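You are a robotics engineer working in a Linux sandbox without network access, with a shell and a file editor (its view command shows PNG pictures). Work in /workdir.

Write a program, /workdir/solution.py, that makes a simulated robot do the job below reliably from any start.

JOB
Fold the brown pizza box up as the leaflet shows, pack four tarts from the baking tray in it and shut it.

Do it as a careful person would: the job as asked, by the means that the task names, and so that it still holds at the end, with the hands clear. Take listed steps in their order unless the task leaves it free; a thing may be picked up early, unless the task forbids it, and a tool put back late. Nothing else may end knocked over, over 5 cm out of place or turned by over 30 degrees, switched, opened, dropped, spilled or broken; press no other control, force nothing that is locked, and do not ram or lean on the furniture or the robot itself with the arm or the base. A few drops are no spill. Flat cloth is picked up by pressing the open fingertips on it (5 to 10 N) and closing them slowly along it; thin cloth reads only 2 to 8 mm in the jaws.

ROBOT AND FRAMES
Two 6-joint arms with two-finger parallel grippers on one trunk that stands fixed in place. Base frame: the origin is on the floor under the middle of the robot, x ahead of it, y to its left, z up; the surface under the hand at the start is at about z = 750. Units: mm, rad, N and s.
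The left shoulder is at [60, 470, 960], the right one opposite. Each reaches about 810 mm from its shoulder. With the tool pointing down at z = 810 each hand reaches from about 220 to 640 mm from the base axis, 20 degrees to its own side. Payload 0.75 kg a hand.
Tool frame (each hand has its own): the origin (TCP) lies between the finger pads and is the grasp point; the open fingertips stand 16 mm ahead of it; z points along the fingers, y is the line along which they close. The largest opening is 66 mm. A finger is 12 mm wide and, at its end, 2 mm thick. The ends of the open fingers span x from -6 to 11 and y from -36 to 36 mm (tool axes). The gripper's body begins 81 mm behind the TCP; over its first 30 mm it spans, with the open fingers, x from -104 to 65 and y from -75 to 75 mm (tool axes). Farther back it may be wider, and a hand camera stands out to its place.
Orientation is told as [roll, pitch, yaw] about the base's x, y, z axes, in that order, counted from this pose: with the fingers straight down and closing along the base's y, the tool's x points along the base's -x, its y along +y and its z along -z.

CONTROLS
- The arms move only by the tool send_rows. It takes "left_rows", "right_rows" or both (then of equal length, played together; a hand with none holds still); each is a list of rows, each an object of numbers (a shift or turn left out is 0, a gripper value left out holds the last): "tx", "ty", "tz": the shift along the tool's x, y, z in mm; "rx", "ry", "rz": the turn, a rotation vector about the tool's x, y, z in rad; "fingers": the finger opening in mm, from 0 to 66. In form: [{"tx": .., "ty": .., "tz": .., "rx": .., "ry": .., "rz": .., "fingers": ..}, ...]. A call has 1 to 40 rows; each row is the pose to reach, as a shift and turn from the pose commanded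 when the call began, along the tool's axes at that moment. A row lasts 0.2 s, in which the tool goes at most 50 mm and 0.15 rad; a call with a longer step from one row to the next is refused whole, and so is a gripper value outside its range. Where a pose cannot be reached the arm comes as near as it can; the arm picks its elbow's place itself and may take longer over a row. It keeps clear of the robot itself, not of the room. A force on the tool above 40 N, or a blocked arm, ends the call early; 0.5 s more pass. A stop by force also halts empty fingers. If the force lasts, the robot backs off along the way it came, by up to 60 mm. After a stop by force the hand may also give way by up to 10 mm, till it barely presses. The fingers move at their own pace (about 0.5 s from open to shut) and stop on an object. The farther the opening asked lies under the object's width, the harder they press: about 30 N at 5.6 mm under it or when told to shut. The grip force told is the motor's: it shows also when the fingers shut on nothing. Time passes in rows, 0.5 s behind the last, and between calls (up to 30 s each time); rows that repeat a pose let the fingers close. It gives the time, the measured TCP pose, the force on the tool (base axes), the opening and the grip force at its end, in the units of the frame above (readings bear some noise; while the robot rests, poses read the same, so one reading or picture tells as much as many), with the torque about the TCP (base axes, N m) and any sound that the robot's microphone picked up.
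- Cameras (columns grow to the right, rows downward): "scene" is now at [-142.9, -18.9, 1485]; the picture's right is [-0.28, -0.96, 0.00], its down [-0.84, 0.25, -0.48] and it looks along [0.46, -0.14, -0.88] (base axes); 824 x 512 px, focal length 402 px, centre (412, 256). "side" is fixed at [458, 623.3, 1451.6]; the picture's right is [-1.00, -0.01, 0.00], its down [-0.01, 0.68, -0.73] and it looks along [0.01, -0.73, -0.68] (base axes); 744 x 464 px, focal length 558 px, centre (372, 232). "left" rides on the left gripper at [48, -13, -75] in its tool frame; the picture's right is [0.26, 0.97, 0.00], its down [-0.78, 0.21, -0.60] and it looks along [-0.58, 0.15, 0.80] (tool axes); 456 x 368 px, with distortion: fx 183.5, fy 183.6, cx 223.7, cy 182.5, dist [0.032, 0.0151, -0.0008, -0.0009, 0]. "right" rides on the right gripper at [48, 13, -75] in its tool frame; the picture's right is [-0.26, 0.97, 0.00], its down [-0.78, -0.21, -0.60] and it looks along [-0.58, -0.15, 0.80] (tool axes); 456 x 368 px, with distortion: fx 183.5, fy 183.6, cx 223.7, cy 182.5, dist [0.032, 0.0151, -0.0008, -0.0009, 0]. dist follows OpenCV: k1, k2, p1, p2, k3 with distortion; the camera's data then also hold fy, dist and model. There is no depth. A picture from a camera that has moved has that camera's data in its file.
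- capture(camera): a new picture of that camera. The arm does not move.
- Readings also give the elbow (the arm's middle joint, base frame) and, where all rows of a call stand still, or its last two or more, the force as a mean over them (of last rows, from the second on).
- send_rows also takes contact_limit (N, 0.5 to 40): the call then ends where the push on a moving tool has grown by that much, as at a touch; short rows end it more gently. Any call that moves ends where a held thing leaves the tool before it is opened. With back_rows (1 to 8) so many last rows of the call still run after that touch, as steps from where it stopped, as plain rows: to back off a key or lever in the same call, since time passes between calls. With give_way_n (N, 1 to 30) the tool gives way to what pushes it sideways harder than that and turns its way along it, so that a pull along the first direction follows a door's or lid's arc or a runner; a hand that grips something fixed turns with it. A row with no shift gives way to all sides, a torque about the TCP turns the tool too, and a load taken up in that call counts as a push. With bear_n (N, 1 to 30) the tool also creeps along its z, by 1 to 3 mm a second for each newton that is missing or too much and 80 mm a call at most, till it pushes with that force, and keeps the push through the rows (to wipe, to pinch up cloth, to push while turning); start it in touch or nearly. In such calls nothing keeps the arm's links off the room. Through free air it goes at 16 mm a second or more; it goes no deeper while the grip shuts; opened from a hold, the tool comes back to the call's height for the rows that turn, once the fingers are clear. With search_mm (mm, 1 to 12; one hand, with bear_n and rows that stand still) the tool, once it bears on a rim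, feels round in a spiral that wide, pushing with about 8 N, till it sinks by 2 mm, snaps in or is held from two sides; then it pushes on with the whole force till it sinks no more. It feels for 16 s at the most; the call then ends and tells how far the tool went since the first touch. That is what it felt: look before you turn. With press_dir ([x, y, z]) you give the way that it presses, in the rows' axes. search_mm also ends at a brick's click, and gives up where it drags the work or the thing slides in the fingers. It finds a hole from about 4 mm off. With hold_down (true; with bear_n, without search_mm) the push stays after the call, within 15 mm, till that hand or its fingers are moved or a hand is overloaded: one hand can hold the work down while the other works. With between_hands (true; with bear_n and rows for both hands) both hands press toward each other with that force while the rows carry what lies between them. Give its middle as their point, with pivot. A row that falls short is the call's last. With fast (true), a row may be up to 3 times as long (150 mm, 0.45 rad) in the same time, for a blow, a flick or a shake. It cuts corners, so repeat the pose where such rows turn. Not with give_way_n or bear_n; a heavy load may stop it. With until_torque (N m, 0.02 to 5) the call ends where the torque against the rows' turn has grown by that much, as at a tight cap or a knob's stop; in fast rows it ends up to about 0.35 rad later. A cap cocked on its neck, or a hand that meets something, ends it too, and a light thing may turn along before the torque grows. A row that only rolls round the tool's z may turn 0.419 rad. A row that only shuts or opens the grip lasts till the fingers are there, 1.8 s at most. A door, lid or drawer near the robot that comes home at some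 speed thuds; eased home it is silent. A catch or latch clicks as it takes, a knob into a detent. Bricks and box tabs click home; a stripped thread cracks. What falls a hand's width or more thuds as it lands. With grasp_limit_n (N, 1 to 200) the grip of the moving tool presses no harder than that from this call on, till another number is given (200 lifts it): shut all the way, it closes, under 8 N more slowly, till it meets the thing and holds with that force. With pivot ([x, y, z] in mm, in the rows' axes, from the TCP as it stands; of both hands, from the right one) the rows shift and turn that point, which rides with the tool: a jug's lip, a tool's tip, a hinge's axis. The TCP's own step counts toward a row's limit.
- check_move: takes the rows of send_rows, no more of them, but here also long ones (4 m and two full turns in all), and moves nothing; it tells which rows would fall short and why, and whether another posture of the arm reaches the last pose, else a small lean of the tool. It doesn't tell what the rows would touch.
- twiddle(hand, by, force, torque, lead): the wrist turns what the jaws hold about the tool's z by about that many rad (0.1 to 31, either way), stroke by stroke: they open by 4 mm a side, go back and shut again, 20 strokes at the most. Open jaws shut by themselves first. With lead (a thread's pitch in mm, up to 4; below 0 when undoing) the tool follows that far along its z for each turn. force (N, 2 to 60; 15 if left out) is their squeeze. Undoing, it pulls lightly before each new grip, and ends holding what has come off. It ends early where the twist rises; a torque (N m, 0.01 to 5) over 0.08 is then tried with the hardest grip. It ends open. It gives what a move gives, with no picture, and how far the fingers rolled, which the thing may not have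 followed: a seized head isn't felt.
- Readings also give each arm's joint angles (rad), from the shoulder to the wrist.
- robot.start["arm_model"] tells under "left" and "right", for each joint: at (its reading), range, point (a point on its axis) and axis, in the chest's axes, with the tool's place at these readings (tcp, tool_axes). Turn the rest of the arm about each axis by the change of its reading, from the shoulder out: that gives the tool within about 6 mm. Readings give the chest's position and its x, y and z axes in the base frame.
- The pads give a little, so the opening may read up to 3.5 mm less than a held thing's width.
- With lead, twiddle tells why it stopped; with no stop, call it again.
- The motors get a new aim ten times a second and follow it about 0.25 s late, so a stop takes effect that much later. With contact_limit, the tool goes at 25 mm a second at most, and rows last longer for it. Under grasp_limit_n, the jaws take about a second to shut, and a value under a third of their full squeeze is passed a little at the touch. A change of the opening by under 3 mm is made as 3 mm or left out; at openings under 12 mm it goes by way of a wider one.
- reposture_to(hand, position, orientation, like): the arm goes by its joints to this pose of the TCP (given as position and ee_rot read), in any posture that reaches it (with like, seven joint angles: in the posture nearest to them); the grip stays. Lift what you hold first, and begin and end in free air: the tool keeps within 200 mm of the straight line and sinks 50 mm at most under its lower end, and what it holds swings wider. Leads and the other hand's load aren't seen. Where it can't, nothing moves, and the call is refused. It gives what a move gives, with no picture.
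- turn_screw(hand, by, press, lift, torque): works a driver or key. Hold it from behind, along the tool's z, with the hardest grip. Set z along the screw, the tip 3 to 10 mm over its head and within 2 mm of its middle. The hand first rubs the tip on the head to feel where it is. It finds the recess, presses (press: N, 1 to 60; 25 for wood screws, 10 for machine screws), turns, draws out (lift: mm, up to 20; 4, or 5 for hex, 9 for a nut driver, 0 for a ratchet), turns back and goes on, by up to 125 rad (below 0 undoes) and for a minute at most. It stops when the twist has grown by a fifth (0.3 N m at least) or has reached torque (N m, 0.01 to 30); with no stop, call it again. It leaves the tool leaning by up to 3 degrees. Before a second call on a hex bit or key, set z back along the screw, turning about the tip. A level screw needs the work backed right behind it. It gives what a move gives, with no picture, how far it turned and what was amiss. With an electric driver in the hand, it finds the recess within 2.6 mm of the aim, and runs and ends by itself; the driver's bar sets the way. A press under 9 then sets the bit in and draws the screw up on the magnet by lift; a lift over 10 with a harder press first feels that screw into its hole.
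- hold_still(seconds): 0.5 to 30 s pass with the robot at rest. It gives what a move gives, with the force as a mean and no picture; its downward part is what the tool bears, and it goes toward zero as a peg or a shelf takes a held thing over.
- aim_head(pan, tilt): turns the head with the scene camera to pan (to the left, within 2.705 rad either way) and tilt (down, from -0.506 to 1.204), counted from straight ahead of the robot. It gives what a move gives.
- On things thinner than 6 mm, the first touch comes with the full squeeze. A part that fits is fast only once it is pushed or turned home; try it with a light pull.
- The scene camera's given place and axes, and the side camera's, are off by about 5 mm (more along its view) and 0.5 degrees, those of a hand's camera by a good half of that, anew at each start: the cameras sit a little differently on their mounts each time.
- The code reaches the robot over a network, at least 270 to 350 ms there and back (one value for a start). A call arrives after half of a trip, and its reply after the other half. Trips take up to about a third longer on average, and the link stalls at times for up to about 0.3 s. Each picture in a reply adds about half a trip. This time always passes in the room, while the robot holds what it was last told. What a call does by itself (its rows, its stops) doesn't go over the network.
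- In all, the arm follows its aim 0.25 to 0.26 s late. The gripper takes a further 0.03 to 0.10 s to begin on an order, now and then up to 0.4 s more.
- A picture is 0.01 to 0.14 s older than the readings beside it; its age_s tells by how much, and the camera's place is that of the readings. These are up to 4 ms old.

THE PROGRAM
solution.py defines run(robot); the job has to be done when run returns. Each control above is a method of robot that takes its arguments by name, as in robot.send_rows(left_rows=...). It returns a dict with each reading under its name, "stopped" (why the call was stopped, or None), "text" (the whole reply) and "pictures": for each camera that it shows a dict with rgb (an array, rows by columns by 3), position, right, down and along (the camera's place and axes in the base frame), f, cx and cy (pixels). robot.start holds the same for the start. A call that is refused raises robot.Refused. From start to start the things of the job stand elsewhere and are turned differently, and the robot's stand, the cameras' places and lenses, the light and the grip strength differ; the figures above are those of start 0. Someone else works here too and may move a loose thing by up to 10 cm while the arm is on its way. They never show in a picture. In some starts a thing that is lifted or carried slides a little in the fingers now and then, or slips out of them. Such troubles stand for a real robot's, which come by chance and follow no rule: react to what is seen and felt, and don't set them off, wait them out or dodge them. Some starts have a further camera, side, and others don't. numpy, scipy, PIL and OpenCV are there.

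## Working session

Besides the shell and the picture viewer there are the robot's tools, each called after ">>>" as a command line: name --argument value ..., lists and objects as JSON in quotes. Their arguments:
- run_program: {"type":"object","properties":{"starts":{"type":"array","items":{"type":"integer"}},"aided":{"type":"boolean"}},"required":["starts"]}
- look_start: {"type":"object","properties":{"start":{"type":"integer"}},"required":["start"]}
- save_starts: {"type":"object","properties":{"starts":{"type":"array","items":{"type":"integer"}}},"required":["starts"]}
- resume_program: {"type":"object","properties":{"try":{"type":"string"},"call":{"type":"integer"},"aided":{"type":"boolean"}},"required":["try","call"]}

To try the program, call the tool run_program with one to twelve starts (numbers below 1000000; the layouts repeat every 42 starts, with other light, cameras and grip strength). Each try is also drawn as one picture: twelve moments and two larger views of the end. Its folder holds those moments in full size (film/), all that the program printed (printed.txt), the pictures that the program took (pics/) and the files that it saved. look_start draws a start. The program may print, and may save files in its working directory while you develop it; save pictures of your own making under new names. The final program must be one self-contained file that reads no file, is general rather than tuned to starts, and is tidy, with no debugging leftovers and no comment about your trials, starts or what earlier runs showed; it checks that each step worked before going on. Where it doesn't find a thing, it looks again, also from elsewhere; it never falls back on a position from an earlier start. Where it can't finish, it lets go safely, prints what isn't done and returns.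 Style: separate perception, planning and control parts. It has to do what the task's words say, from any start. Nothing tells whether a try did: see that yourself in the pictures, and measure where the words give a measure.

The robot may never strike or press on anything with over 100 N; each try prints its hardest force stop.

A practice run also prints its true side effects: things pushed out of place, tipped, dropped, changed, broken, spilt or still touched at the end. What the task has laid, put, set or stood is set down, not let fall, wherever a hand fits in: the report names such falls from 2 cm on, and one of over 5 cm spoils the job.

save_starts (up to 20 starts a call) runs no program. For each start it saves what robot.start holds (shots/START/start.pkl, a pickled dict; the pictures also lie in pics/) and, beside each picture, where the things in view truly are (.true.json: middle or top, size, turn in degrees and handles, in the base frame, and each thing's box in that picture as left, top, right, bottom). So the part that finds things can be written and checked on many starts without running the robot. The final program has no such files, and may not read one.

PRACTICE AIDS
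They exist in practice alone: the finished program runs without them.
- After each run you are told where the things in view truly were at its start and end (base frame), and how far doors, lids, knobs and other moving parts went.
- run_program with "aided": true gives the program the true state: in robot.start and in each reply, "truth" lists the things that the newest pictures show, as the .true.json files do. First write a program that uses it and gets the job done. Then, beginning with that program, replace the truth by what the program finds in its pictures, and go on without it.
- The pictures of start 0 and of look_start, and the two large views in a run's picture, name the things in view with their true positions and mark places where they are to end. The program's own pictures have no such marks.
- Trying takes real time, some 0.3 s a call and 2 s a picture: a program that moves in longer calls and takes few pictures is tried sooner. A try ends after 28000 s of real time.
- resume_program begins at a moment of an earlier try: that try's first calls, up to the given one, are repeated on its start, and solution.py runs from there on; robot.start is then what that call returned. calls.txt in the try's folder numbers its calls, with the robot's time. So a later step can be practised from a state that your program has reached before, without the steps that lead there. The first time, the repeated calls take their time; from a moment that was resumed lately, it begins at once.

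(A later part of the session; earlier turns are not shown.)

>>> run_program --starts '[108,110,112,113,115,126,127,129,133,135,139,143]' --aided true

```text
start 108: the program ran to its end; ended at 1614 s after 691 calls; force stops 1, the hardest at 40 N; side effects: none; picture: runs/092_start108/film.png
truly, at the start (base frame, mm): brown pizza box middle [474.0, -240.0, 751.0], turned -155.0 degrees; tart middle [576.0, 134.0, 764.0], turned 104.0 degrees; brown pizza box inside top [475.0, -242.0, 753.0], turned -155.0 degrees; tart middle [458.0, 136.0, 764.0], turned -46.0 degrees; tart middle [518.0, 194.0, 764.0], turned 54.0 degrees; tart middle [516.0, 76.0, 764.0], turned 4.0 degrees; brown pizza box front wall middle [425.0, -136.0, 751.0], turned to -0.0 degrees (shut 90.0, open 0.0); brown pizza box wall top middle [413.0, -111.0, 751.0], turned to -0.0 degrees (shut 90.0, open 0.0); brown pizza box right front ear middle [324.0, -182.0, 751.0], turned to -0.0 degrees (shut 90.0, open 0.0); brown pizza box inner wall middle [401.0, -87.0, 751.0], turned to 0.0 degrees (shut 90.0, open 0.0); brown pizza box right side middle [374.0, -288.0, 751.0], turned to 0.0 degrees (shut 90.0, open 0.0); brown pizza box left front ear middle [524.0, -87.0, 751.0], turned to -0.0 degrees (shut 90.0, open 0.0); brown pizza box left side middle [574.0, -193.0, 751.0], turned to 0.0 degrees (shut 90.0, open 0.0); brown pizza box back wall middle [524.0, -345.0, 751.0], turned to -0.0 degrees (shut 90.0, open 0.0); brown pizza box right back ear middle [424.0, -392.0, 751.0], turned to 0.0 degrees (shut 90.0, open 0.0); brown pizza box left back ear middle [624.0, -297.0, 751.0], turned to 0.0 degrees (shut 90.0, open 0.0)
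truly, at the end (base frame, mm): brown pizza box middle [364.0, -202.0, 751.0], turned 178.0 degrees; tart middle [332.0, -227.0, 763.0], turned -24.0 degrees; brown pizza box inside top [364.0, -204.0, 753.0], turned 178.0 degrees; tart middle [390.0, -227.0, 763.0], turned 14.0 degrees; tart middle [397.0, -168.0, 763.0], turned 67.0 degrees; tart middle [334.0, -165.0, 763.0], turned 16.0 degrees; red towel middle [416.0, 440.0, 771.0], its own corners [[446.0, 491.0, 751.0], [460.0, 377.0, 751.0], [414.0, 402.0, 787.0], [389.0, 546.0, 751.0]], 27% lying open; brown pizza box right back ear middle [301.0, -288.0, 775.0], turned to 89.4 degrees (shut 90.0, open 0.0); brown pizza box back wall middle [360.0, -295.0, 776.0], turned to 87.5 degrees (shut 90.0, open 0.0); brown pizza box left back ear middle [420.0, -293.0, 776.0], turned to 89.4 degrees (shut 90.0, open 0.0); baking tray middle [517.0, 135.0, 754.0], turned -46.0 degrees
truly, parts that move: brown pizza box front wall turns from 90 (shut) to 0 (open) degrees: -0 at the start, -0.3 to 90.6 on the way, 89.4 at the end; brown pizza box wall top turns from 90 (shut) to 0 (open) degrees: -0 at the start, -0.1 to 95.1 on the way, 91.2 at the end; brown pizza box right front ear turns from 90 (shut) to 0 (open) degrees: -0 at the start, -6.2 to 150.5 on the way, 89.6 at the end; brown pizza box inner wall turns from 90 (shut) to 0 (open) degrees: 0 at the start, -0.1 to 155 on the way, 88.1 at the end; brown pizza box right side turns from 90 (shut) to 0 (open) degrees: 0 at the start, 0 to 137.5 on the way, 90 at the end; brown pizza box left front ear turns from 90 (shut) to 0 (open) degrees: -0 at the start, -4.2 to 150.9 on the way, 89.6 at the end; brown pizza box left side turns from 90 (shut) to 0 (open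) degrees: 0 at the start, 0 to 137.5 on the way, 89.6 at the end; brown pizza box back wall turns from 90 (shut) to 0 (open) degrees: -0 at the start, -4.3 to 90.5 on the way, 87.5 at the end

start 110: the program ran to its end; ended at 1797 s after 733 calls; force stops 0; side effects: none; picture: runs/092_start110/film.png
truly, at the start (base frame, mm): brown pizza box middle [349.0, -212.0, 751.0], turned -175.0 degrees; tart middle [395.0, 207.0, 764.0], turned 159.0 degrees; brown pizza box inside top [349.0, -214.0, 753.0], turned -175.0 degrees; tart middle [364.0, 129.0, 764.0], turned -101.0 degrees; tart middle [316.0, 238.0, 764.0], turned -151.0 degrees; tart middle [286.0, 159.0, 764.0], turned -51.0 degrees; brown pizza box front wall middle [338.0, -97.0, 751.0], turned to -0.0 degrees (shut 90.0, open 0.0); brown pizza box wall top middle [335.0, -69.0, 751.0], turned to -0.0 degrees (shut 90.0, open 0.0); brown pizza box right front ear middle [228.0, -105.0, 751.0], turned to -0.0 degrees (shut 90.0, open 0.0); brown pizza box inner wall middle [333.0, -43.0, 751.0], turned to 0.0 degrees (shut 90.0, open 0.0); brown pizza box right side middle [239.0, -222.0, 751.0], turned to 0.0 degrees (shut 90.0, open 0.0); brown pizza box left front ear middle [448.0, -84.0, 751.0], turned to -0.0 degrees (shut 90.0, open 0.0); baking tray middle [340.0, 183.0, 754.0], turned 159.0 degrees; brown pizza box left side middle [459.0, -201.0, 751.0], turned to 0.0 degrees (shut 90.0, open 0.0); brown pizza box back wall middle [360.0, -327.0, 751.0], turned to -0.0 degrees (shut 90.0, open 0.0); brown pizza box right back ear middle [250.0, -337.0, 751.0], turned to 0.0 degrees (shut 90.0, open 0.0)
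truly, at the end (base frame, mm): brown pizza box middle [355.0, -189.0, 751.0], turned 179.0 degrees; tart middle [326.0, -213.0, 763.0], turned -65.0 degrees; brown pizza box inside top [355.0, -191.0, 753.0], turned 179.0 degrees; tart middle [383.0, -216.0, 763.0], turned -29.0 degrees; tart middle [390.0, -152.0, 763.0], turned -177.0 degrees; tart middle [324.0, -155.0, 763.0], turned 128.0 degrees; red towel middle [316.0, 490.0, 771.0], its own corners [[346.0, 541.0, 751.0], [360.0, 427.0, 751.0], [314.0, 452.0, 787.0], [289.0, 596.0, 751.0]], 27% lying open; baking tray middle [340.0, 183.0, 754.0], turned 159.0 degrees; brown pizza box right back ear middle [294.0, -277.0, 775.0], turned to 89.4 degrees (shut 90.0, open 0.0); brown pizza box back wall middle [354.0, -282.0, 776.0], turned to 87.5 degrees (shut 90.0, open 0.0); brown pizza box left back ear middle [413.0, -279.0, 776.0], turned to 89.4 degrees (shut 90.0, open 0.0); square bowl middle [730.0, 321.0, 922.0], turned -84.0 degrees
truly, parts that move: brown pizza box front wall turns from 90 (shut) to 0 (open) degrees: -0 at the start, -0.5 to 90.6 on the way, 89.4 at the end; brown pizza box wall top turns from 90 (shut) to 0 (open) degrees: -0 at the start, -0 to 95.1 on the way, 91.9 at the end; brown pizza box right front ear turns from 90 (shut) to 0 (open) degrees: -0 at the start, -25.2 to 150.2 on the way, 89.6 at the end; brown pizza box inner wall turns from 90 (shut) to 0 (open) degrees: 0 at the start, -0.4 to 155.1 on the way, 87.4 at the end; brown pizza box right side turns from 90 (shut) to 0 (open) degrees: 0 at the start, 0 to 145.2 on the way, 90.1 at the end; brown pizza box left front ear turns from 90 (shut) to 0 (open) degrees: -0 at the start, -7.8 to 148.4 on the way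, 89.6 at the end; brown pizza box left side turns from 90 (shut) to 0 (open) degrees: 0 at the start, 0 to 139.9 on the way, 89.6 at the end; brown pizza box back wall turns from 90 (shut) to 0 (open) degrees: -0 at the start, -3 to 90.5 on the way, 87.5 at the end

start 112: the program ran to its end; ended at 1634 s after 725 calls; force stops 0; side effects: none; picture: runs/092_start112/film.png
truly, at the start (base frame, mm): brown pizza box middle [346.0, -267.0, 751.0], turned -169.0 degrees; tart middle [450.0, 19.0, 764.0], turned 168.0 degrees; brown pizza box inside top [347.0, -268.0, 753.0], turned -169.0 degrees; tart middle [482.0, 97.0, 764.0], turned -142.0 degrees; tart middle [560.0, 65.0, 764.0], turned 118.0 degrees; tart middle [528.0, -13.0, 764.0], turned 68.0 degrees; brown pizza box left side middle [455.0, -246.0, 751.0], turned to 0.0 degrees (shut 90.0, open 0.0); brown pizza box back wall middle [369.0, -380.0, 751.0], turned to -0.0 degrees (shut 90.0, open 0.0); brown pizza box left back ear middle [477.0, -359.0, 751.0], turned to 0.0 degrees (shut 90.0, open 0.0); brown pizza box front wall middle [324.0, -153.0, 751.0], turned to -0.0 degrees (shut 90.0, open 0.0); brown pizza box right side middle [238.0, -288.0, 751.0], turned to 0.0 degrees (shut 90.0, open 0.0); brown pizza box left front ear middle [432.0, -130.0, 751.0], turned to -0.0 degrees (shut 90.0, open 0.0); brown pizza box right back ear middle [260.0, -401.0, 751.0], turned to 0.0 degrees (shut 90.0, open 0.0); brown pizza box wall top middle [319.0, -126.0, 751.0], turned to -0.0 degrees (shut 90.0, open 0.0); brown pizza box lid middle [390.0, -489.0, 751.0], turned to 0.0 degrees (shut 90.0, open 0.0); brown pizza box left lid wing middle [489.0, -473.0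, 751.0], turned to 0.0 degrees (shut 90.0, open 0.0)
truly, at the end (base frame, mm): brown pizza box middle [364.0, -214.0, 751.0], turned 179.0 degrees; tart middle [332.0, -235.0, 763.0], turned 146.0 degrees; brown pizza box inside top [364.0, -215.0, 753.0], turned 179.0 degrees; tart middle [388.0, -240.0, 763.0], turned 135.0 degrees; tart middle [396.0, -177.0, 763.0], turned -165.0 degrees; tart middle [336.0, -174.0, 763.0], turned 85.0 degrees; red towel middle [366.0, 390.0, 771.0], its own corners [[396.0, 441.0, 751.0], [410.0, 327.0, 751.0], [364.0, 352.0, 787.0], [339.0, 496.0, 751.0]], 27% lying open; brown pizza box right back ear middle [302.0, -301.0, 775.0], turned to 89.4 degrees (shut 90.0, open 0.0); brown pizza box back wall middle [362.0, -306.0, 776.0], turned to 87.4 degrees (shut 90.0, open 0.0); brown pizza box left back ear middle [422.0, -304.0, 776.0], turned to 89.4 degrees (shut 90.0, open 0.0); brown pizza box lid middle [364.0, -221.0, 798.0], turned to 93.8 degrees (shut 90.0, open 0.0)
truly, parts that move: brown pizza box left side turns from 90 (shut) to 0 (open) degrees: 0 at the start, 0 to 138 on the way, 89.5 at the end; brown pizza box back wall turns from 90 (shut) to 0 (open) degrees: -0 at the start, -2.9 to 90.5 on the way, 87.4 at the end; brown pizza box left back ear turns from 90 (shut) to 0 (open) degrees: 0 at the start, -5.1 to 149.2 on the way, 89.4 at the end; brown pizza box front wall turns from 90 (shut) to 0 (open) degrees: -0 at the start, -0.2 to 90.6 on the way, 89.4 at the end; brown pizza box right side turns from 90 (shut) to 0 (open) degrees: 0 at the start, 0 to 142.8 on the way, 90.3 at the end; brown pizza box left front ear turns from 90 (shut) to 0 (open) degrees: -0 at the start, -5 to 151.6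 on the way, 89.6 at the end; brown pizza box right back ear turns from 90 (shut) to 0 (open) degrees: 0 at the start, -18.5 to 147.4 on the way, 89.4 at the end; brown pizza box wall top turns from 90 (shut) to 0 (open) degrees: -0 at the start, -0 to 95.1 on the way, 92 at the end

start 113: the program ran to its end; ended at 1517 s after 634 calls; force stops 1, the hardest at 40 N; side effects: none; picture: runs/092_start113/film.png
truly, at the start (base frame, mm): brown pizza box middle [449.0, -225.0, 751.0], turned 175.0 degrees; tart middle [372.0, 142.0, 764.0], turned -151.0 degrees; brown pizza box inside top [449.0, -226.0, 753.0], turned 175.0 degrees; tart middle [420.0, 34.0, 764.0], turned -101.0 degrees; tart middle [450.0, 112.0, 764.0], turned 159.0 degrees; tart middle [342.0, 64.0, 764.0], turned -51.0 degrees; brown pizza box right side middle [339.0, -216.0, 751.0], turned to 0.0 degrees (shut 90.0, open 0.0); brown pizza box back wall middle [440.0, -340.0, 751.0], turned to -0.0 degrees (shut 90.0, open 0.0); baking tray middle [396.0, 88.0, 754.0], turned 159.0 degrees; brown pizza box front wall middle [459.0, -109.0, 751.0], turned to -0.0 degrees (shut 90.0, open 0.0); brown pizza box right back ear middle [330.0, -331.0, 751.0], turned to 0.0 degrees (shut 90.0, open 0.0); brown pizza box right front ear middle [349.0, -99.0, 751.0], turned to -0.0 degrees (shut 90.0, open 0.0); brown pizza box wall top middle [461.0, -82.0, 751.0], turned to -0.0 degrees (shut 90.0, open 0.0); brown pizza box left side middle [560.0, -234.0, 751.0], turned to 0.0 degrees (shut 90.0, open 0.0); brown pizza box inner wall middle [463.0, -55.0, 751.0], turned to 0.0 degrees (shut 90.0, open 0.0); brown pizza box left back ear middle [550.0, -348.0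, 751.0], turned to 0.0 degrees (shut 90.0, open 0.0)
truly, at the end (base frame, mm): brown pizza box middle [349.0, -203.0, 751.0], turned 178.0 degrees; tart middle [314.0, -230.0, 763.0], turned -70.0 degrees; brown pizza box inside top [349.0, -205.0, 753.0], turned 178.0 degrees; tart middle [375.0, -233.0, 763.0], turned -31.0 degrees; tart middle [383.0, -168.0, 763.0], turned -176.0 degrees; tart middle [319.0, -168.0, 763.0], turned 130.0 degrees; red towel middle [366.0, 390.0, 771.0], its own corners [[396.0, 441.0, 751.0], [410.0, 327.0, 751.0], [364.0, 352.0, 787.0], [339.0, 496.0, 751.0]], 27% lying open; brown pizza box right back ear middle [287.0, -290.0, 776.0], turned to 89.4 degrees (shut 90.0, open 0.0); brown pizza box back wall middle [346.0, -296.0, 776.0], turned to 87.4 degrees (shut 90.0, open 0.0); brown pizza box left back ear middle [406.0, -293.0, 776.0], turned to 89.4 degrees (shut 90.0, open 0.0); baking tray middle [396.0, 88.0, 754.0], turned 159.0 degrees
truly, parts that move: brown pizza box right side turns from 90 (shut) to 0 (open) degrees: 0 at the start, 0 to 144.7 on the way, 89.7 at the end; brown pizza box back wall turns from 90 (shut) to 0 (open) degrees: -0 at the start, -3.8 to 90.5 on the way, 87.4 at the end; brown pizza box front wall turns from 90 (shut) to 0 (open) degrees: -0 at the start, -0.2 to 90.6 on the way, 89.4 at the end; brown pizza box right back ear turns from 90 (shut) to 0 (open) degrees: 0 at the start, -23.8 to 146.7 on the way, 89.4 at the end; brown pizza box right front ear turns from 90 (shut) to 0 (open) degrees: -0 at the start, -23.8 to 148.3 on the way, 89.6 at the end; brown pizza box wall top turns from 90 (shut) to 0 (open) degrees: -0 at the start, -0 to 95.1 on the way, 91.5 at the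 end; brown pizza box left side turns from 90 (shut) to 0 (open) degrees: 0 at the start, 0 to 138.6 on the way, 89.5 at the end; brown pizza box inner wall turns from 90 (shut) to 0 (open) degrees: 0 at the start, 0 to 155 on the way, 87.8 at the end

start 115: the program ran to its end; ended at 1537 s after 615 calls; force stops 1, the hardest at 40 N; side effects: none; picture: runs/092_start115/film.png
truly, at the start (base frame, mm): brown pizza box middle [406.0, -250.0, 751.0], turned 160.0 degrees; tart middle [334.0, 27.0, 764.0], turned -77.0 degrees; brown pizza box inside top [405.0, -251.0, 753.0], turned 160.0 degrees; tart middle [247.0, 107.0, 764.0], turned -127.0 degrees; tart middle [250.0, 23.0, 764.0], turned -27.0 degrees; tart middle [331.0, 111.0, 764.0], turned -177.0 degrees; brown pizza box right side middle [302.0, -212.0, 751.0], turned to 0.0 degrees (shut 90.0, open 0.0); baking tray middle [290.0, 67.0, 754.0], turned -177.0 degrees; brown pizza box right front ear middle [341.0, -102.0, 751.0], turned to -0.0 degrees (shut 90.0, open 0.0); brown pizza box front wall middle [445.0, -141.0, 751.0], turned to -0.0 degrees (shut 90.0, open 0.0); brown pizza box wall top middle [454.0, -115.0, 751.0], turned to -0.0 degrees (shut 90.0, open 0.0); brown pizza box right back ear middle [263.0, -321.0, 751.0], turned to 0.0 degrees (shut 90.0, open 0.0); brown pizza box back wall middle [366.0, -359.0, 751.0], turned to -0.0 degrees (shut 90.0, open 0.0); brown pizza box inner wall middle [463.0, -90.0, 751.0], turned to 0.0 degrees (shut 90.0, open 0.0); brown pizza box left side middle [510.0, -287.0, 751.0], turned to 0.0 degrees (shut 90.0, open 0.0); brown pizza box left front ear middle [549.0, -177.0, 751.0], turned to -0.0 degrees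 (shut 90.0, open 0.0)
truly, at the end (base frame, mm): brown pizza box middle [359.0, -197.0, 751.0], turned 176.0 degrees; tart middle [328.0, -221.0, 763.0], turned -55.0 degrees; brown pizza box inside top [359.0, -198.0, 753.0], turned 176.0 degrees; tart middle [386.0, -226.0, 763.0], turned -7.0 degrees; tart middle [391.0, -165.0, 763.0], turned -158.0 degrees; tart middle [331.0, -159.0, 763.0], turned 142.0 degrees; red towel middle [316.0, 390.0, 771.0], its own corners [[346.0, 441.0, 751.0], [360.0, 327.0, 751.0], [314.0, 352.0, 787.0], [289.0, 496.0, 751.0]], 27% lying open; brown pizza box right back ear middle [293.0, -281.0, 776.0], turned to 89.4 degrees (shut 90.0, open 0.0); brown pizza box back wall middle [352.0, -289.0, 776.0], turned to 87.4 degrees (shut 90.0, open 0.0); brown pizza box left back ear middle [412.0, -290.0, 776.0], turned to 89.4 degrees (shut 90.0, open 0.0); baking tray middle [290.0, 67.0, 754.0], turned -177.0 degrees; square bowl middle [730.0, 334.0, 922.0], turned -85.0 degrees
truly, parts that move: brown pizza box right side turns from 90 (shut) to 0 (open) degrees: 0 at the start, 0 to 145.4 on the way, 89.7 at the end; brown pizza box right front ear turns from 90 (shut) to 0 (open) degrees: -0 at the start, -25.7 to 149.7 on the way, 89.6 at the end; brown pizza box front wall turns from 90 (shut) to 0 (open) degrees: -0 at the start, -0.9 to 90.6 on the way, 89.4 at the end; brown pizza box wall top turns from 90 (shut) to 0 (open) degrees: -0 at the start, -0 to 95.1 on the way, 91.7 at the end; brown pizza box right back ear turns from 90 (shut) to 0 (open) degrees: 0 at the start, -25.6 to 150.4 on the way, 89.4 at the end; brown pizza box back wall turns from 90 (shut) to 0 (open) degrees: -0 at the start, -0.5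 to 90.7 on the way, 87.4 at the end; brown pizza box inner wall turns from 90 (shut) to 0 (open) degrees: 0 at the start, 0 to 155 on the way, 87.5 at the end; brown pizza box left side turns from 90 (shut) to 0 (open) degrees: 0 at the start, 0 to 135.8 on the way, 89.5 at the end

start 126: the program ran to its end; ended at 1604 s after 664 calls; force stops 0; side effects: none; picture: runs/092_start126/film.png
truly, at the start (base frame, mm): brown pizza box middle [438.0, -149.0, 751.0], turned 156.0 degrees; tart middle [501.0, 224.0, 764.0], turned 87.0 degrees; brown pizza box inside top [438.0, -150.0, 753.0], turned 156.0 degrees; tart middle [564.0, 124.0, 764.0], turned 37.0 degrees; tart middle [583.0, 206.0, 764.0], turned 137.0 degrees; tart middle [482.0, 143.0, 764.0], turned -13.0 degrees; brown pizza box right side middle [337.0, -104.0, 751.0], turned to 0.0 degrees (shut 90.0, open 0.0); brown pizza box right front ear middle [385.0, 3.0, 751.0], turned to -0.0 degrees (shut 90.0, open 0.0); brown pizza box right back ear middle [291.0, -209.0, 751.0], turned to 0.0 degrees (shut 90.0, open 0.0); brown pizza box front wall middle [486.0, -43.0, 751.0], turned to -0.0 degrees (shut 90.0, open 0.0); brown pizza box wall top middle [497.0, -18.0, 751.0], turned to -0.0 degrees (shut 90.0, open 0.0); brown pizza box inner wall middle [508.0, 7.0, 751.0], turned to 0.0 degrees (shut 90.0, open 0.0); brown pizza box back wall middle [391.0, -255.0, 751.0], turned to -0.0 degrees (shut 90.0, open 0.0); brown pizza box right lid wing middle [253.0, -317.0, 751.0], turned to 0.0 degrees (shut 90.0, open 0.0); brown pizza box left side middle [540.0, -194.0, 751.0], turned to 0.0 degrees (shut 90.0, open 0.0); brown pizza box left front ear middle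 [587.0, -87.0, 751.0], turned to -0.0 degrees (shut 90.0, open 0.0)
truly, at the end (base frame, mm): brown pizza box middle [366.0, -187.0, 751.0], turned 178.0 degrees; tart middle [335.0, -213.0, 763.0], turned -42.0 degrees; brown pizza box inside top [366.0, -189.0, 753.0], turned 178.0 degrees; tart middle [393.0, -211.0, 763.0], turned 95.0 degrees; tart middle [401.0, -150.0, 763.0], turned 48.0 degrees; tart middle [337.0, -149.0, 763.0], turned 96.0 degrees; red towel middle [416.0, 440.0, 771.0], its own corners [[446.0, 491.0, 751.0], [460.0, 377.0, 751.0], [414.0, 402.0, 787.0], [389.0, 546.0, 751.0]], 27% lying open; brown pizza box right back ear middle [304.0, -274.0, 776.0], turned to 89.4 degrees (shut 90.0, open 0.0); brown pizza box back wall middle [363.0, -279.0, 776.0], turned to 87.8 degrees (shut 90.0, open 0.0); baking tray middle [532.0, 174.0, 754.0], turned -13.0 degrees; brown pizza box left back ear middle [423.0, -277.0, 776.0], turned to 89.4 degrees (shut 90.0, open 0.0)
truly, parts that move: brown pizza box right side turns from 90 (shut) to 0 (open) degrees: 0 at the start, 0 to 142.3 on the way, 89.6 at the end; brown pizza box right front ear turns from 90 (shut) to 0 (open) degrees: -0 at the start, -17.5 to 149.8 on the way, 89.6 at the end; brown pizza box right back ear turns from 90 (shut) to 0 (open) degrees: 0 at the start, -17.4 to 149.5 on the way, 89.4 at the end; brown pizza box front wall turns from 90 (shut) to 0 (open) degrees: -0 at the start, -1.2 to 90.6 on the way, 89.4 at the end; brown pizza box wall top turns from 90 (shut) to 0 (open) degrees: -0 at the start, -0.1 to 95.1 on the way, 92 at the end; brown pizza box inner wall turns from 90 (shut) to 0 (open) degrees: 0 at the start, -0.1 to 146.8 on the way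, 87.4 at the end; brown pizza box back wall turns from 90 (shut) to 0 (open) degrees: -0 at the start, -3.1 to 91.3 on the way, 87.8 at the end; brown pizza box right lid wing turns from 90 (shut) to 0 (open) degrees: 0 at the start, 0 to 150.4 on the way, 87.8 at the end

start 127: the program ran to its end; ended at 1536 s after 635 calls; force stops 0; side effects: none; picture: runs/092_start127/film.png
truly, at the start (base frame, mm): brown pizza box middle [333.0, -138.0, 751.0], turned 173.0 degrees; tart middle [493.0, 263.0, 764.0], turned 144.0 degrees; brown pizza box inside top [333.0, -140.0, 753.0], turned 173.0 degrees; tart middle [401.0, 188.0, 764.0], turned -6.0 degrees; tart middle [409.0, 271.0, 764.0], turned 94.0 degrees; tart middle [484.0, 179.0, 764.0], turned 44.0 degrees; brown pizza box front wall middle [348.0, -23.0, 751.0], turned to -0.0 degrees (shut 90.0, open 0.0); brown pizza box wall top middle [351.0, 4.0, 751.0], turned to -0.0 degrees (shut 90.0, open 0.0); brown pizza box inner wall middle [354.0, 31.0, 751.0], turned to 0.0 degrees (shut 90.0, open 0.0); brown pizza box left front ear middle [457.0, -35.0, 751.0], turned to -0.0 degrees (shut 90.0, open 0.0); brown pizza box right front ear middle [238.0, -8.0, 751.0], turned to -0.0 degrees (shut 90.0, open 0.0); brown pizza box left side middle [443.0, -152.0, 751.0], turned to 0.0 degrees (shut 90.0, open 0.0); brown pizza box right side middle [223.0, -124.0, 751.0], turned to 0.0 degrees (shut 90.0, open 0.0); brown pizza box back wall middle [318.0, -253.0, 751.0], turned to -0.0 degrees (shut 90.0, open 0.0); brown pizza box left back ear middle [428.0, -266.0, 751.0], turned to 0.0 degrees (shut 90.0, open 0.0); brown pizza box right back ear middle [209.0, -238.0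, 751.0], turned to 0.0 degrees (shut 90.0, open 0.0)
truly, at the end (base frame, mm): brown pizza box middle [361.0, -183.0, 751.0], turned -178.0 degrees; tart middle [334.0, -206.0, 763.0], turned -29.0 degrees; brown pizza box inside top [361.0, -185.0, 753.0], turned -178.0 degrees; tart middle [387.0, -207.0, 763.0], turned 104.0 degrees; tart middle [393.0, -146.0, 763.0], turned 59.0 degrees; tart middle [331.0, -146.0, 763.0], turned 104.0 degrees; red towel middle [316.0, 540.0, 771.0], its own corners [[346.0, 591.0, 751.0], [360.0, 477.0, 751.0], [314.0, 502.0, 787.0], [289.0, 646.0, 751.0]], 27% lying open; baking tray middle [447.0, 225.0, 754.0], turned -6.0 degrees; brown pizza box right back ear middle [304.0, -273.0, 776.0], turned to 89.4 degrees (shut 90.0, open 0.0); brown pizza box back wall middle [363.0, -276.0, 776.0], turned to 87.3 degrees (shut 90.0, open 0.0); brown pizza box left back ear middle [423.0, -270.0, 776.0], turned to 89.4 degrees (shut 90.0, open 0.0)
truly, parts that move: brown pizza box front wall turns from 90 (shut) to 0 (open) degrees: -0 at the start, -0.2 to 90.6 on the way, 89.4 at the end; brown pizza box wall top turns from 90 (shut) to 0 (open) degrees: -0 at the start, -0 to 95.1 on the way, 91.8 at the end; brown pizza box inner wall turns from 90 (shut) to 0 (open) degrees: 0 at the start, 0 to 155.1 on the way, 87.8 at the end; brown pizza box left front ear turns from 90 (shut) to 0 (open) degrees: -0 at the start, -5.5 to 150.3 on the way, 89.6 at the end; brown pizza box right front ear turns from 90 (shut) to 0 (open) degrees: -0 at the start, -19 to 150.5 on the way, 89.6 at the end; brown pizza box left side turns from 90 (shut) to 0 (open) degrees: 0 at the start, 0 to 138.3 on the way, 89.5 at the end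; brown pizza box right side turns from 90 (shut) to 0 (open) degrees: 0 at the start, 0 to 143 on the way, 89.6 at the end; brown pizza box back wall turns from 90 (shut) to 0 (open) degrees: -0 at the start, -4.2 to 90.8 on the way, 87.3 at the end

start 129: the program ran to its end; ended at 1748 s after 739 calls; force stops 1, the hardest at 42 N; side effects: none; picture: runs/092_start129/film.png
truly, at the start (base frame, mm): brown pizza box middle [511.0, -267.0, 751.0], turned 166.0 degrees; tart middle [624.0, 110.0, 764.0], turned -25.0 degrees; brown pizza box inside top [510.0, -269.0, 753.0], turned 166.0 degrees; tart middle [555.0, 158.0, 764.0], turned -125.0 degrees; tart middle [506.0, 90.0, 764.0], turned -75.0 degrees; tart middle [575.0, 41.0, 764.0], turned 25.0 degrees; brown pizza box right side middle [404.0, -240.0, 751.0], turned to 0.0 degrees (shut 90.0, open 0.0); brown pizza box right front ear middle [433.0, -126.0, 751.0], turned to -0.0 degrees (shut 90.0, open 0.0); brown pizza box right back ear middle [375.0, -352.0, 751.0], turned to 0.0 degrees (shut 90.0, open 0.0); brown pizza box front wall middle [540.0, -155.0, 751.0], turned to -0.0 degrees (shut 90.0, open 0.0); brown pizza box wall top middle [546.0, -129.0, 751.0], turned to -0.0 degrees (shut 90.0, open 0.0); brown pizza box inner wall middle [553.0, -103.0, 751.0], turned to 0.0 degrees (shut 90.0, open 0.0); brown pizza box back wall middle [482.0, -380.0, 751.0], turned to -0.0 degrees (shut 90.0, open 0.0); red towel middle [416.0, 440.0, 771.0], its own corners [[446.0, 491.0, 751.0], [460.0, 377.0, 751.0], [414.0, 402.0, 787.0], [389.0, 546.0, 751.0]], 27% lying open; brown pizza box right lid wing middle [356.0, -465.0, 751.0], turned to 0.0 degrees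 (shut 90.0, open 0.0); brown pizza box left side middle [618.0, -295.0, 751.0], turned to 0.0 degrees (shut 90.0, open 0.0)
truly, at the end (base frame, mm): brown pizza box middle [358.0, -195.0, 751.0], turned 179.0 degrees; tart middle [329.0, -220.0, 763.0], turned -102.0 degrees; brown pizza box inside top [358.0, -197.0, 753.0], turned 179.0 degrees; tart middle [385.0, -223.0, 763.0], turned 88.0 degrees; tart middle [390.0, -161.0, 763.0], turned -161.0 degrees; tart middle [331.0, -156.0, 763.0], turned -62.0 degrees; red towel middle [416.0, 440.0, 771.0], its own corners [[446.0, 491.0, 751.0], [460.0, 377.0, 751.0], [414.0, 402.0, 787.0], [389.0, 546.0, 751.0]], 27% lying open; brown pizza box right back ear middle [297.0, -283.0, 776.0], turned to 89.4 degrees (shut 90.0, open 0.0); brown pizza box back wall middle [357.0, -288.0, 776.0], turned to 87.4 degrees (shut 90.0, open 0.0); brown pizza box left back ear middle [417.0, -284.0, 776.0], turned to 89.4 degrees (shut 90.0, open 0.0)
truly, parts that move: brown pizza box right side turns from 90 (shut) to 0 (open) degrees: 0 at the start, 0 to 142.7 on the way, 89.8 at the end; brown pizza box right front ear turns from 90 (shut) to 0 (open) degrees: -0 at the start, -18.4 to 150 on the way, 89.6 at the end; brown pizza box right back ear turns from 90 (shut) to 0 (open) degrees: 0 at the start, -18.4 to 148.3 on the way, 89.4 at the end; brown pizza box front wall turns from 90 (shut) to 0 (open) degrees: -0 at the start, -0.3 to 90.6 on the way, 89.4 at the end; brown pizza box wall top turns from 90 (shut) to 0 (open) degrees: -0 at the start, -0.1 to 95.1 on the way, 92.6 at the end; brown pizza box inner wall turns from 90 (shut) to 0 (open) degrees: 0 at the start, -0.6 to 145.2 on the way, 86.6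 at the end; brown pizza box back wall turns from 90 (shut) to 0 (open) degrees: -0 at the start, -2.7 to 90.5 on the way, 87.4 at the end; brown pizza box right lid wing turns from 90 (shut) to 0 (open) degrees: 0 at the start, -0.4 to 149.3 on the way, 87.8 at the end

start 133: the program ran to its end; ended at 1750 s after 751 calls; force stops 1, the hardest at 40 N; side effects: none; picture: runs/092_start133/film.png
truly, at the start (base frame, mm): brown pizza box middle [450.0, -150.0, 751.0], turned 143.0 degrees; tart middle [453.0, 92.0, 764.0], turned -78.0 degrees; brown pizza box inside top [449.0, -151.0, 753.0], turned 143.0 degrees; tart middle [450.0, 176.0, 764.0], turned -178.0 degrees; tart middle [366.0, 173.0, 764.0], turned -128.0 degrees; tart middle [369.0, 89.0, 764.0], turned -28.0 degrees; baking tray middle [410.0, 133.0, 754.0], turned -178.0 degrees; brown pizza box right front ear middle [432.0, 11.0, 751.0], turned to -0.0 degrees (shut 90.0, open 0.0); brown pizza box right back ear middle [293.0, -176.0, 751.0], turned to 0.0 degrees (shut 90.0, open 0.0); brown pizza box right side middle [361.0, -84.0, 751.0], turned to 0.0 degrees (shut 90.0, open 0.0); brown pizza box right lid wing middle [233.0, -274.0, 751.0], turned to 0.0 degrees (shut 90.0, open 0.0); brown pizza box back wall middle [381.0, -242.0, 751.0], turned to -0.0 degrees (shut 90.0, open 0.0); brown pizza box wall top middle [536.0, -35.0, 751.0], turned to -0.0 degrees (shut 90.0, open 0.0); brown pizza box inner wall middle [552.0, -13.0, 751.0], turned to 0.0 degrees (shut 90.0, open 0.0); brown pizza box front wall middle [519.0, -57.0, 751.0], turned to -0.0 degrees (shut 90.0, open 0.0); brown pizza box lid middle [315.0, -331.0, 751.0], turned to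 -0.0 degrees (shut 90.0, open 0.0)
truly, at the end (base frame, mm): brown pizza box middle [352.0, -198.0, 751.0], turned 178.0 degrees; tart middle [323.0, -221.0, 763.0], turned -45.0 degrees; brown pizza box inside top [351.0, -199.0, 753.0], turned 178.0 degrees; tart middle [379.0, -225.0, 763.0], turned -14.0 degrees; tart middle [386.0, -161.0, 763.0], turned -152.0 degrees; tart middle [325.0, -158.0, 763.0], turned 150.0 degrees; red towel middle [416.0, 440.0, 771.0], its own corners [[446.0, 491.0, 751.0], [460.0, 377.0, 751.0], [414.0, 402.0, 787.0], [389.0, 546.0, 751.0]], 27% lying open; baking tray middle [410.0, 133.0, 754.0], turned -178.0 degrees; brown pizza box right back ear middle [289.0, -284.0, 775.0], turned to 89.4 degrees (shut 90.0, open 0.0); brown pizza box back wall middle [348.0, -290.0, 776.0], turned to 87.5 degrees (shut 90.0, open 0.0); brown pizza box left back ear middle [408.0, -288.0, 776.0], turned to 89.4 degrees (shut 90.0, open 0.0)
truly, parts that move: brown pizza box right front ear turns from 90 (shut) to 0 (open) degrees: -0 at the start, -18.3 to 149.7 on the way, 89.6 at the end; brown pizza box right back ear turns from 90 (shut) to 0 (open) degrees: 0 at the start, -18.2 to 149.3 on the way, 89.4 at the end; brown pizza box right side turns from 90 (shut) to 0 (open) degrees: 0 at the start, 0 to 142.7 on the way, 89.9 at the end; brown pizza box right lid wing turns from 90 (shut) to 0 (open) degrees: 0 at the start, -0.3 to 150.1 on the way, 87.8 at the end; brown pizza box back wall turns from 90 (shut) to 0 (open) degrees: -0 at the start, -3.8 to 90.9 on the way, 87.5 at the end; brown pizza box wall top turns from 90 (shut) to 0 (open) degrees: -0 at the start, -1.2 to 95.1 on the way, 91.3 at the end; brown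 pizza box inner wall turns from 90 (shut) to 0 (open) degrees: 0 at the start, 0 to 155 on the way, 88.8 at the end; brown pizza box front wall turns from 90 (shut) to 0 (open) degrees: -0 at the start, -0.2 to 90.9 on the way, 89.4 at the end

start 135: the program ran to its end; ended at 1548 s after 666 calls; force stops 2, the hardest at 42 N; side effects: none; picture: runs/092_start135/film.png
truly, at the start (base frame, mm): brown pizza box middle [323.0, -151.0, 751.0], turned -171.0 degrees; tart middle [384.0, 175.0, 764.0], turned 116.0 degrees; brown pizza box inside top [323.0, -153.0, 753.0], turned -171.0 degrees; tart middle [407.0, 95.0, 764.0], turned 16.0 degrees; tart middle [465.0, 198.0, 764.0], turned 166.0 degrees; tart middle [488.0, 118.0, 764.0], turned 66.0 degrees; square bowl middle [657.0, 359.0, 921.0], turned -101.0 degrees; baking tray middle [436.0, 146.0, 754.0], turned 16.0 degrees; square bowl middle [704.0, 481.0, 922.0], turned -119.0 degrees; wire rack middle [732.0, 405.0, 835.0], turned -113.0 degrees; red towel middle [316.0, 490.0, 771.0], its own corners [[346.0, 541.0, 751.0], [360.0, 427.0, 751.0], [314.0, 452.0, 787.0], [289.0, 596.0, 751.0]], 27% lying open; brown pizza box front wall middle [304.0, -37.0, 751.0], turned to -0.0 degrees (shut 90.0, open 0.0); brown pizza box wall top middle [299.0, -10.0, 751.0], turned to -0.0 degrees (shut 90.0, open 0.0); brown pizza box right front ear middle [194.0, -54.0, 751.0], turned to -0.0 degrees (shut 90.0, open 0.0); brown pizza box inner wall middle [295.0, 16.0, 751.0], turned to 0.0 degrees (shut 90.0, open 0.0); brown pizza box right side middle [213.0, -169.0, 751.0], turned to 0.0 degrees (shut 90.0, open 0.0)
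truly, at the end (base frame, mm): brown pizza box middle [365.0, -194.0, 751.0], turned 178.0 degrees; tart middle [332.0, -221.0, 763.0], turned -5.0 degrees; brown pizza box inside top [365.0, -196.0, 753.0], turned 178.0 degrees; tart middle [393.0, -222.0, 763.0], turned -178.0 degrees; tart middle [400.0, -156.0, 763.0], turned 36.0 degrees; tart middle [336.0, -157.0, 763.0], turned 130.0 degrees; red towel middle [316.0, 490.0, 771.0], its own corners [[346.0, 541.0, 751.0], [360.0, 427.0, 751.0], [314.0, 452.0, 787.0], [289.0, 596.0, 751.0]], 27% lying open; square bowl middle [657.0, 359.0, 921.0], turned -101.0 degrees; baking tray middle [439.0, 147.0, 754.0], turned 18.0 degrees; brown pizza box right back ear middle [302.0, -280.0, 776.0], turned to 89.5 degrees (shut 90.0, open 0.0); brown pizza box back wall middle [362.0, -286.0, 776.0], turned to 88.0 degrees (shut 90.0, open 0.0); square bowl middle [704.0, 481.0, 922.0], turned -119.0 degrees; brown pizza box left back ear middle [421.0, -284.0, 776.0], turned to 89.4 degrees (shut 90.0, open 0.0)
truly, parts that move: brown pizza box front wall turns from 90 (shut) to 0 (open) degrees: -0 at the start, -0.2 to 90.6 on the way, 89.4 at the end; brown pizza box wall top turns from 90 (shut) to 0 (open) degrees: -0 at the start, -0 to 95.1 on the way, 91.8 at the end; brown pizza box right front ear turns from 90 (shut) to 0 (open) degrees: -0 at the start, -23.4 to 149.3 on the way, 89.6 at the end; brown pizza box inner wall turns from 90 (shut) to 0 (open) degrees: 0 at the start, 0 to 155 on the way, 87.4 at the end; brown pizza box right side turns from 90 (shut) to 0 (open) degrees: 0 at the start, 0 to 144.6 on the way, 89.8 at the end; brown pizza box left front ear turns from 90 (shut) to 0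 (open) degrees: -0 at the start, -2.8 to 151.3 on the way, 89.6 at the end; brown pizza box left side turns from 90 (shut) to 0 (open) degrees: 0 at the start, 0 to 136.5 on the way, 89.5 at the end; brown pizza box back wall turns from 90 (shut) to 0 (open) degrees: -0 at the start, -1.7 to 90.5 on the way, 88 at the end

start 139: the program ran to its end; ended at 1665 s after 689 calls; force stops 0; side effects: none; picture: runs/092_start139/film.png
truly, at the start (base frame, mm): brown pizza box middle [357.0, -168.0, 751.0], turned 160.0 degrees; tart middle [405.0, 185.0, 764.0], turned -109.0 degrees; brown pizza box inside top [357.0, -169.0, 753.0], turned 160.0 degrees; tart middle [484.0, 158.0, 764.0], turned -9.0 degrees; tart middle [378.0, 106.0, 764.0], turned -59.0 degrees; tart middle [457.0, 79.0, 764.0], turned 41.0 degrees; brown pizza box front wall middle [397.0, -59.0, 751.0], turned to -0.0 degrees (shut 90.0, open 0.0); brown pizza box left side middle [461.0, -206.0, 751.0], turned to 0.0 degrees (shut 90.0, open 0.0); brown pizza box wall top middle [407.0, -33.0, 751.0], turned to -0.0 degrees (shut 90.0, open 0.0); brown pizza box left front ear middle [502.0, -96.0, 751.0], turned to -0.0 degrees (shut 90.0, open 0.0); brown pizza box right side middle [253.0, -129.0, 751.0], turned to 0.0 degrees (shut 90.0, open 0.0); brown pizza box back wall middle [317.0, -276.0, 751.0], turned to -0.0 degrees (shut 90.0, open 0.0); brown pizza box inner wall middle [416.0, -8.0, 751.0], turned to -0.0 degrees (shut 90.0, open 0.0); brown pizza box right front ear middle [294.0, -19.0, 751.0], turned to -0.0 degrees (shut 90.0, open 0.0); brown pizza box left back ear middle [421.0, -314.0, 751.0], turned to 0.0 degrees (shut 90.0, open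 0.0); brown pizza box right back ear middle [214.0, -238.0, 751.0], turned to 0.0 degrees (shut 90.0, open 0.0)
truly, at the end (base frame, mm): brown pizza box middle [344.0, -183.0, 751.0], turned 177.0 degrees; tart middle [312.0, -206.0, 763.0], turned -79.0 degrees; brown pizza box inside top [344.0, -184.0, 753.0], turned 177.0 degrees; tart middle [366.0, -210.0, 763.0], turned 113.0 degrees; tart middle [378.0, -146.0, 763.0], turned -138.0 degrees; tart middle [316.0, -140.0, 763.0], turned -41.0 degrees; red towel middle [316.0, 490.0, 771.0], its own corners [[346.0, 541.0, 751.0], [360.0, 427.0, 751.0], [314.0, 452.0, 787.0], [289.0, 596.0, 751.0]], 27% lying open; baking tray middle [431.0, 132.0, 754.0], turned -109.0 degrees; brown pizza box back wall middle [339.0, -275.0, 776.0], turned to 87.8 degrees (shut 90.0, open 0.0); brown pizza box right back ear middle [279.0, -268.0, 776.0], turned to 89.4 degrees (shut 90.0, open 0.0); brown pizza box left back ear middle [398.0, -274.0, 776.0], turned to 89.4 degrees (shut 90.0, open 0.0)
truly, parts that move: brown pizza box front wall turns from 90 (shut) to 0 (open) degrees: -0 at the start, -0.3 to 90.6 on the way, 89.4 at the end; brown pizza box left side turns from 90 (shut) to 0 (open) degrees: 0 at the start, 0 to 139 on the way, 89.5 at the end; brown pizza box wall top turns from 90 (shut) to 0 (open) degrees: -0 at the start, -0.1 to 95.1 on the way, 90.3 at the end; brown pizza box left front ear turns from 90 (shut) to 0 (open) degrees: -0 at the start, -6.6 to 139.8 on the way, 89.6 at the end; brown pizza box right side turns from 90 (shut) to 0 (open) degrees: 0 at the start, 0 to 142.4 on the way, 89.5 at the end; brown pizza box back wall turns from 90 (shut) to 0 (open) degrees: -0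 at the start, -2.9 to 90.5 on the way, 87.8 at the end; brown pizza box inner wall turns from 90 (shut) to 0 (open) degrees: -0 at the start, -0.1 to 155.1 on the way, 89.1 at the end; brown pizza box right front ear turns from 90 (shut) to 0 (open) degrees: -0 at the start, -17.6 to 149.9 on the way, 89.6 at the end

start 143: the program ran to its end; ended at 1610 s after 675 calls; force stops 0; side effects: none; picture: runs/092_start143/film.png
truly, at the start (base frame, mm): brown pizza box middle [392.0, -259.0, 751.0], turned -171.0 degrees; tart middle [473.0, 104.0, 764.0], turned 180.0 degrees; brown pizza box inside top [393.0, -261.0, 753.0], turned -171.0 degrees; tart middle [473.0, 20.0, 764.0], turned -80.0 degrees; tart middle [389.0, 105.0, 764.0], turned -130.0 degrees; tart middle [389.0, 21.0, 764.0], turned -30.0 degrees; baking tray middle [431.0, 62.0, 754.0], turned 180.0 degrees; brown pizza box right side middle [283.0, -277.0, 751.0], turned to 0.0 degrees (shut 90.0, open 0.0); brown pizza box front wall middle [374.0, -145.0, 751.0], turned to -0.0 degrees (shut 90.0, open 0.0); brown pizza box left side middle [502.0, -241.0, 751.0], turned to 0.0 degrees (shut 90.0, open 0.0); brown pizza box back wall middle [411.0, -373.0, 751.0], turned to -0.0 degrees (shut 90.0, open 0.0); brown pizza box wall top middle [369.0, -118.0, 751.0], turned to -0.0 degrees (shut 90.0, open 0.0); brown pizza box right front ear middle [264.0, -161.0, 751.0], turned to -0.0 degrees (shut 90.0, open 0.0); brown pizza box left front ear middle [482.0, -125.0, 751.0], turned to -0.0 degrees (shut 90.0, open 0.0); brown pizza box right back ear middle [302.0, -390.0, 751.0], turned to 0.0 degrees (shut 90.0, open 0.0); brown pizza box inner wall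 middle [365.0, -91.0, 751.0], turned to 0.0 degrees (shut 90.0, open 0.0)
truly, at the end (base frame, mm): brown pizza box middle [354.0, -189.0, 751.0], turned -179.0 degrees; tart middle [326.0, -215.0, 763.0], turned -40.0 degrees; brown pizza box inside top [354.0, -191.0, 753.0], turned -179.0 degrees; tart middle [382.0, -214.0, 763.0], turned -10.0 degrees; tart middle [385.0, -153.0, 763.0], turned -148.0 degrees; tart middle [443.0, 63.0, 764.0], turned 164.0 degrees; brown pizza box wall top middle [353.0, -101.0, 799.0], turned to 93.1 degrees (shut 90.0, open 0.0); brown pizza box right lid wing middle [273.0, -313.0, 876.0], turned to 87.4 degrees (shut 90.0, open 0.0); brown pizza box lid middle [356.0, -330.0, 869.0], turned to 38.3 degrees (shut 90.0, open 0.0); brown pizza box lid flap middle [356.0, -330.0, 968.0], turned to 55.1 degrees (shut 90.0, open 0.0); brown pizza box right side middle [268.0, -190.0, 776.0], turned to 89.9 degrees (shut 90.0, open 0.0); brown pizza box inner wall middle [353.0, -105.0, 775.0], turned to 86.1 degrees (shut 90.0, open 0.0); brown pizza box left lid wing middle [438.0, -312.0, 876.0], turned to 88.1 degrees (shut 90.0, open 0.0); brown pizza box front wall middle [353.0, -97.0, 776.0], turned to 89.4 degrees (shut 90.0, open 0.0); brown pizza box right front ear middle [296.0, -101.0, 776.0], turned to 89.6 degrees (shut 90.0, open 0.0); brown pizza box left side middle [441.0, -188.0, 776.0], turned to 89.5 degrees (shut 90.0, open 0.0)
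truly, parts that move: brown pizza box right side turns from 90 (shut) to 0 (open) degrees: 0 at the start, 0 to 143.7 on the way, 89.9 at the end; brown pizza box front wall turns from 90 (shut) to 0 (open) degrees: -0 at the start, -0.2 to 90.6 on the way, 89.4 at the end; brown pizza box left side turns from 90 (shut) to 0 (open) degrees: 0 at the start, 0 to 137.5 on the way, 89.5 at the end; brown pizza box back wall turns from 90 (shut) to 0 (open) degrees: -0 at the start, -0.1 to 91 on the way, 42.3 at the end; brown pizza box wall top turns from 90 (shut) to 0 (open) degrees: -0 at the start, -0.1 to 95.1 on the way, 93.1 at the end; brown pizza box right front ear turns from 90 (shut) to 0 (open) degrees: -0 at the start, -21.1 to 150.5 on the way, 89.6 at the end; brown pizza box left front ear turns from 90 (shut) to 0 (open) degrees: -0 at the start, -6.2 to 149.8 on the way, 89.6 at the end; brown pizza box right back ear turns from 90 (shut) to 0 (open) degrees: 0 at the start, -21.1 to 149.5 on the way, 86.7 at the end
FAILED packing the tarts
```

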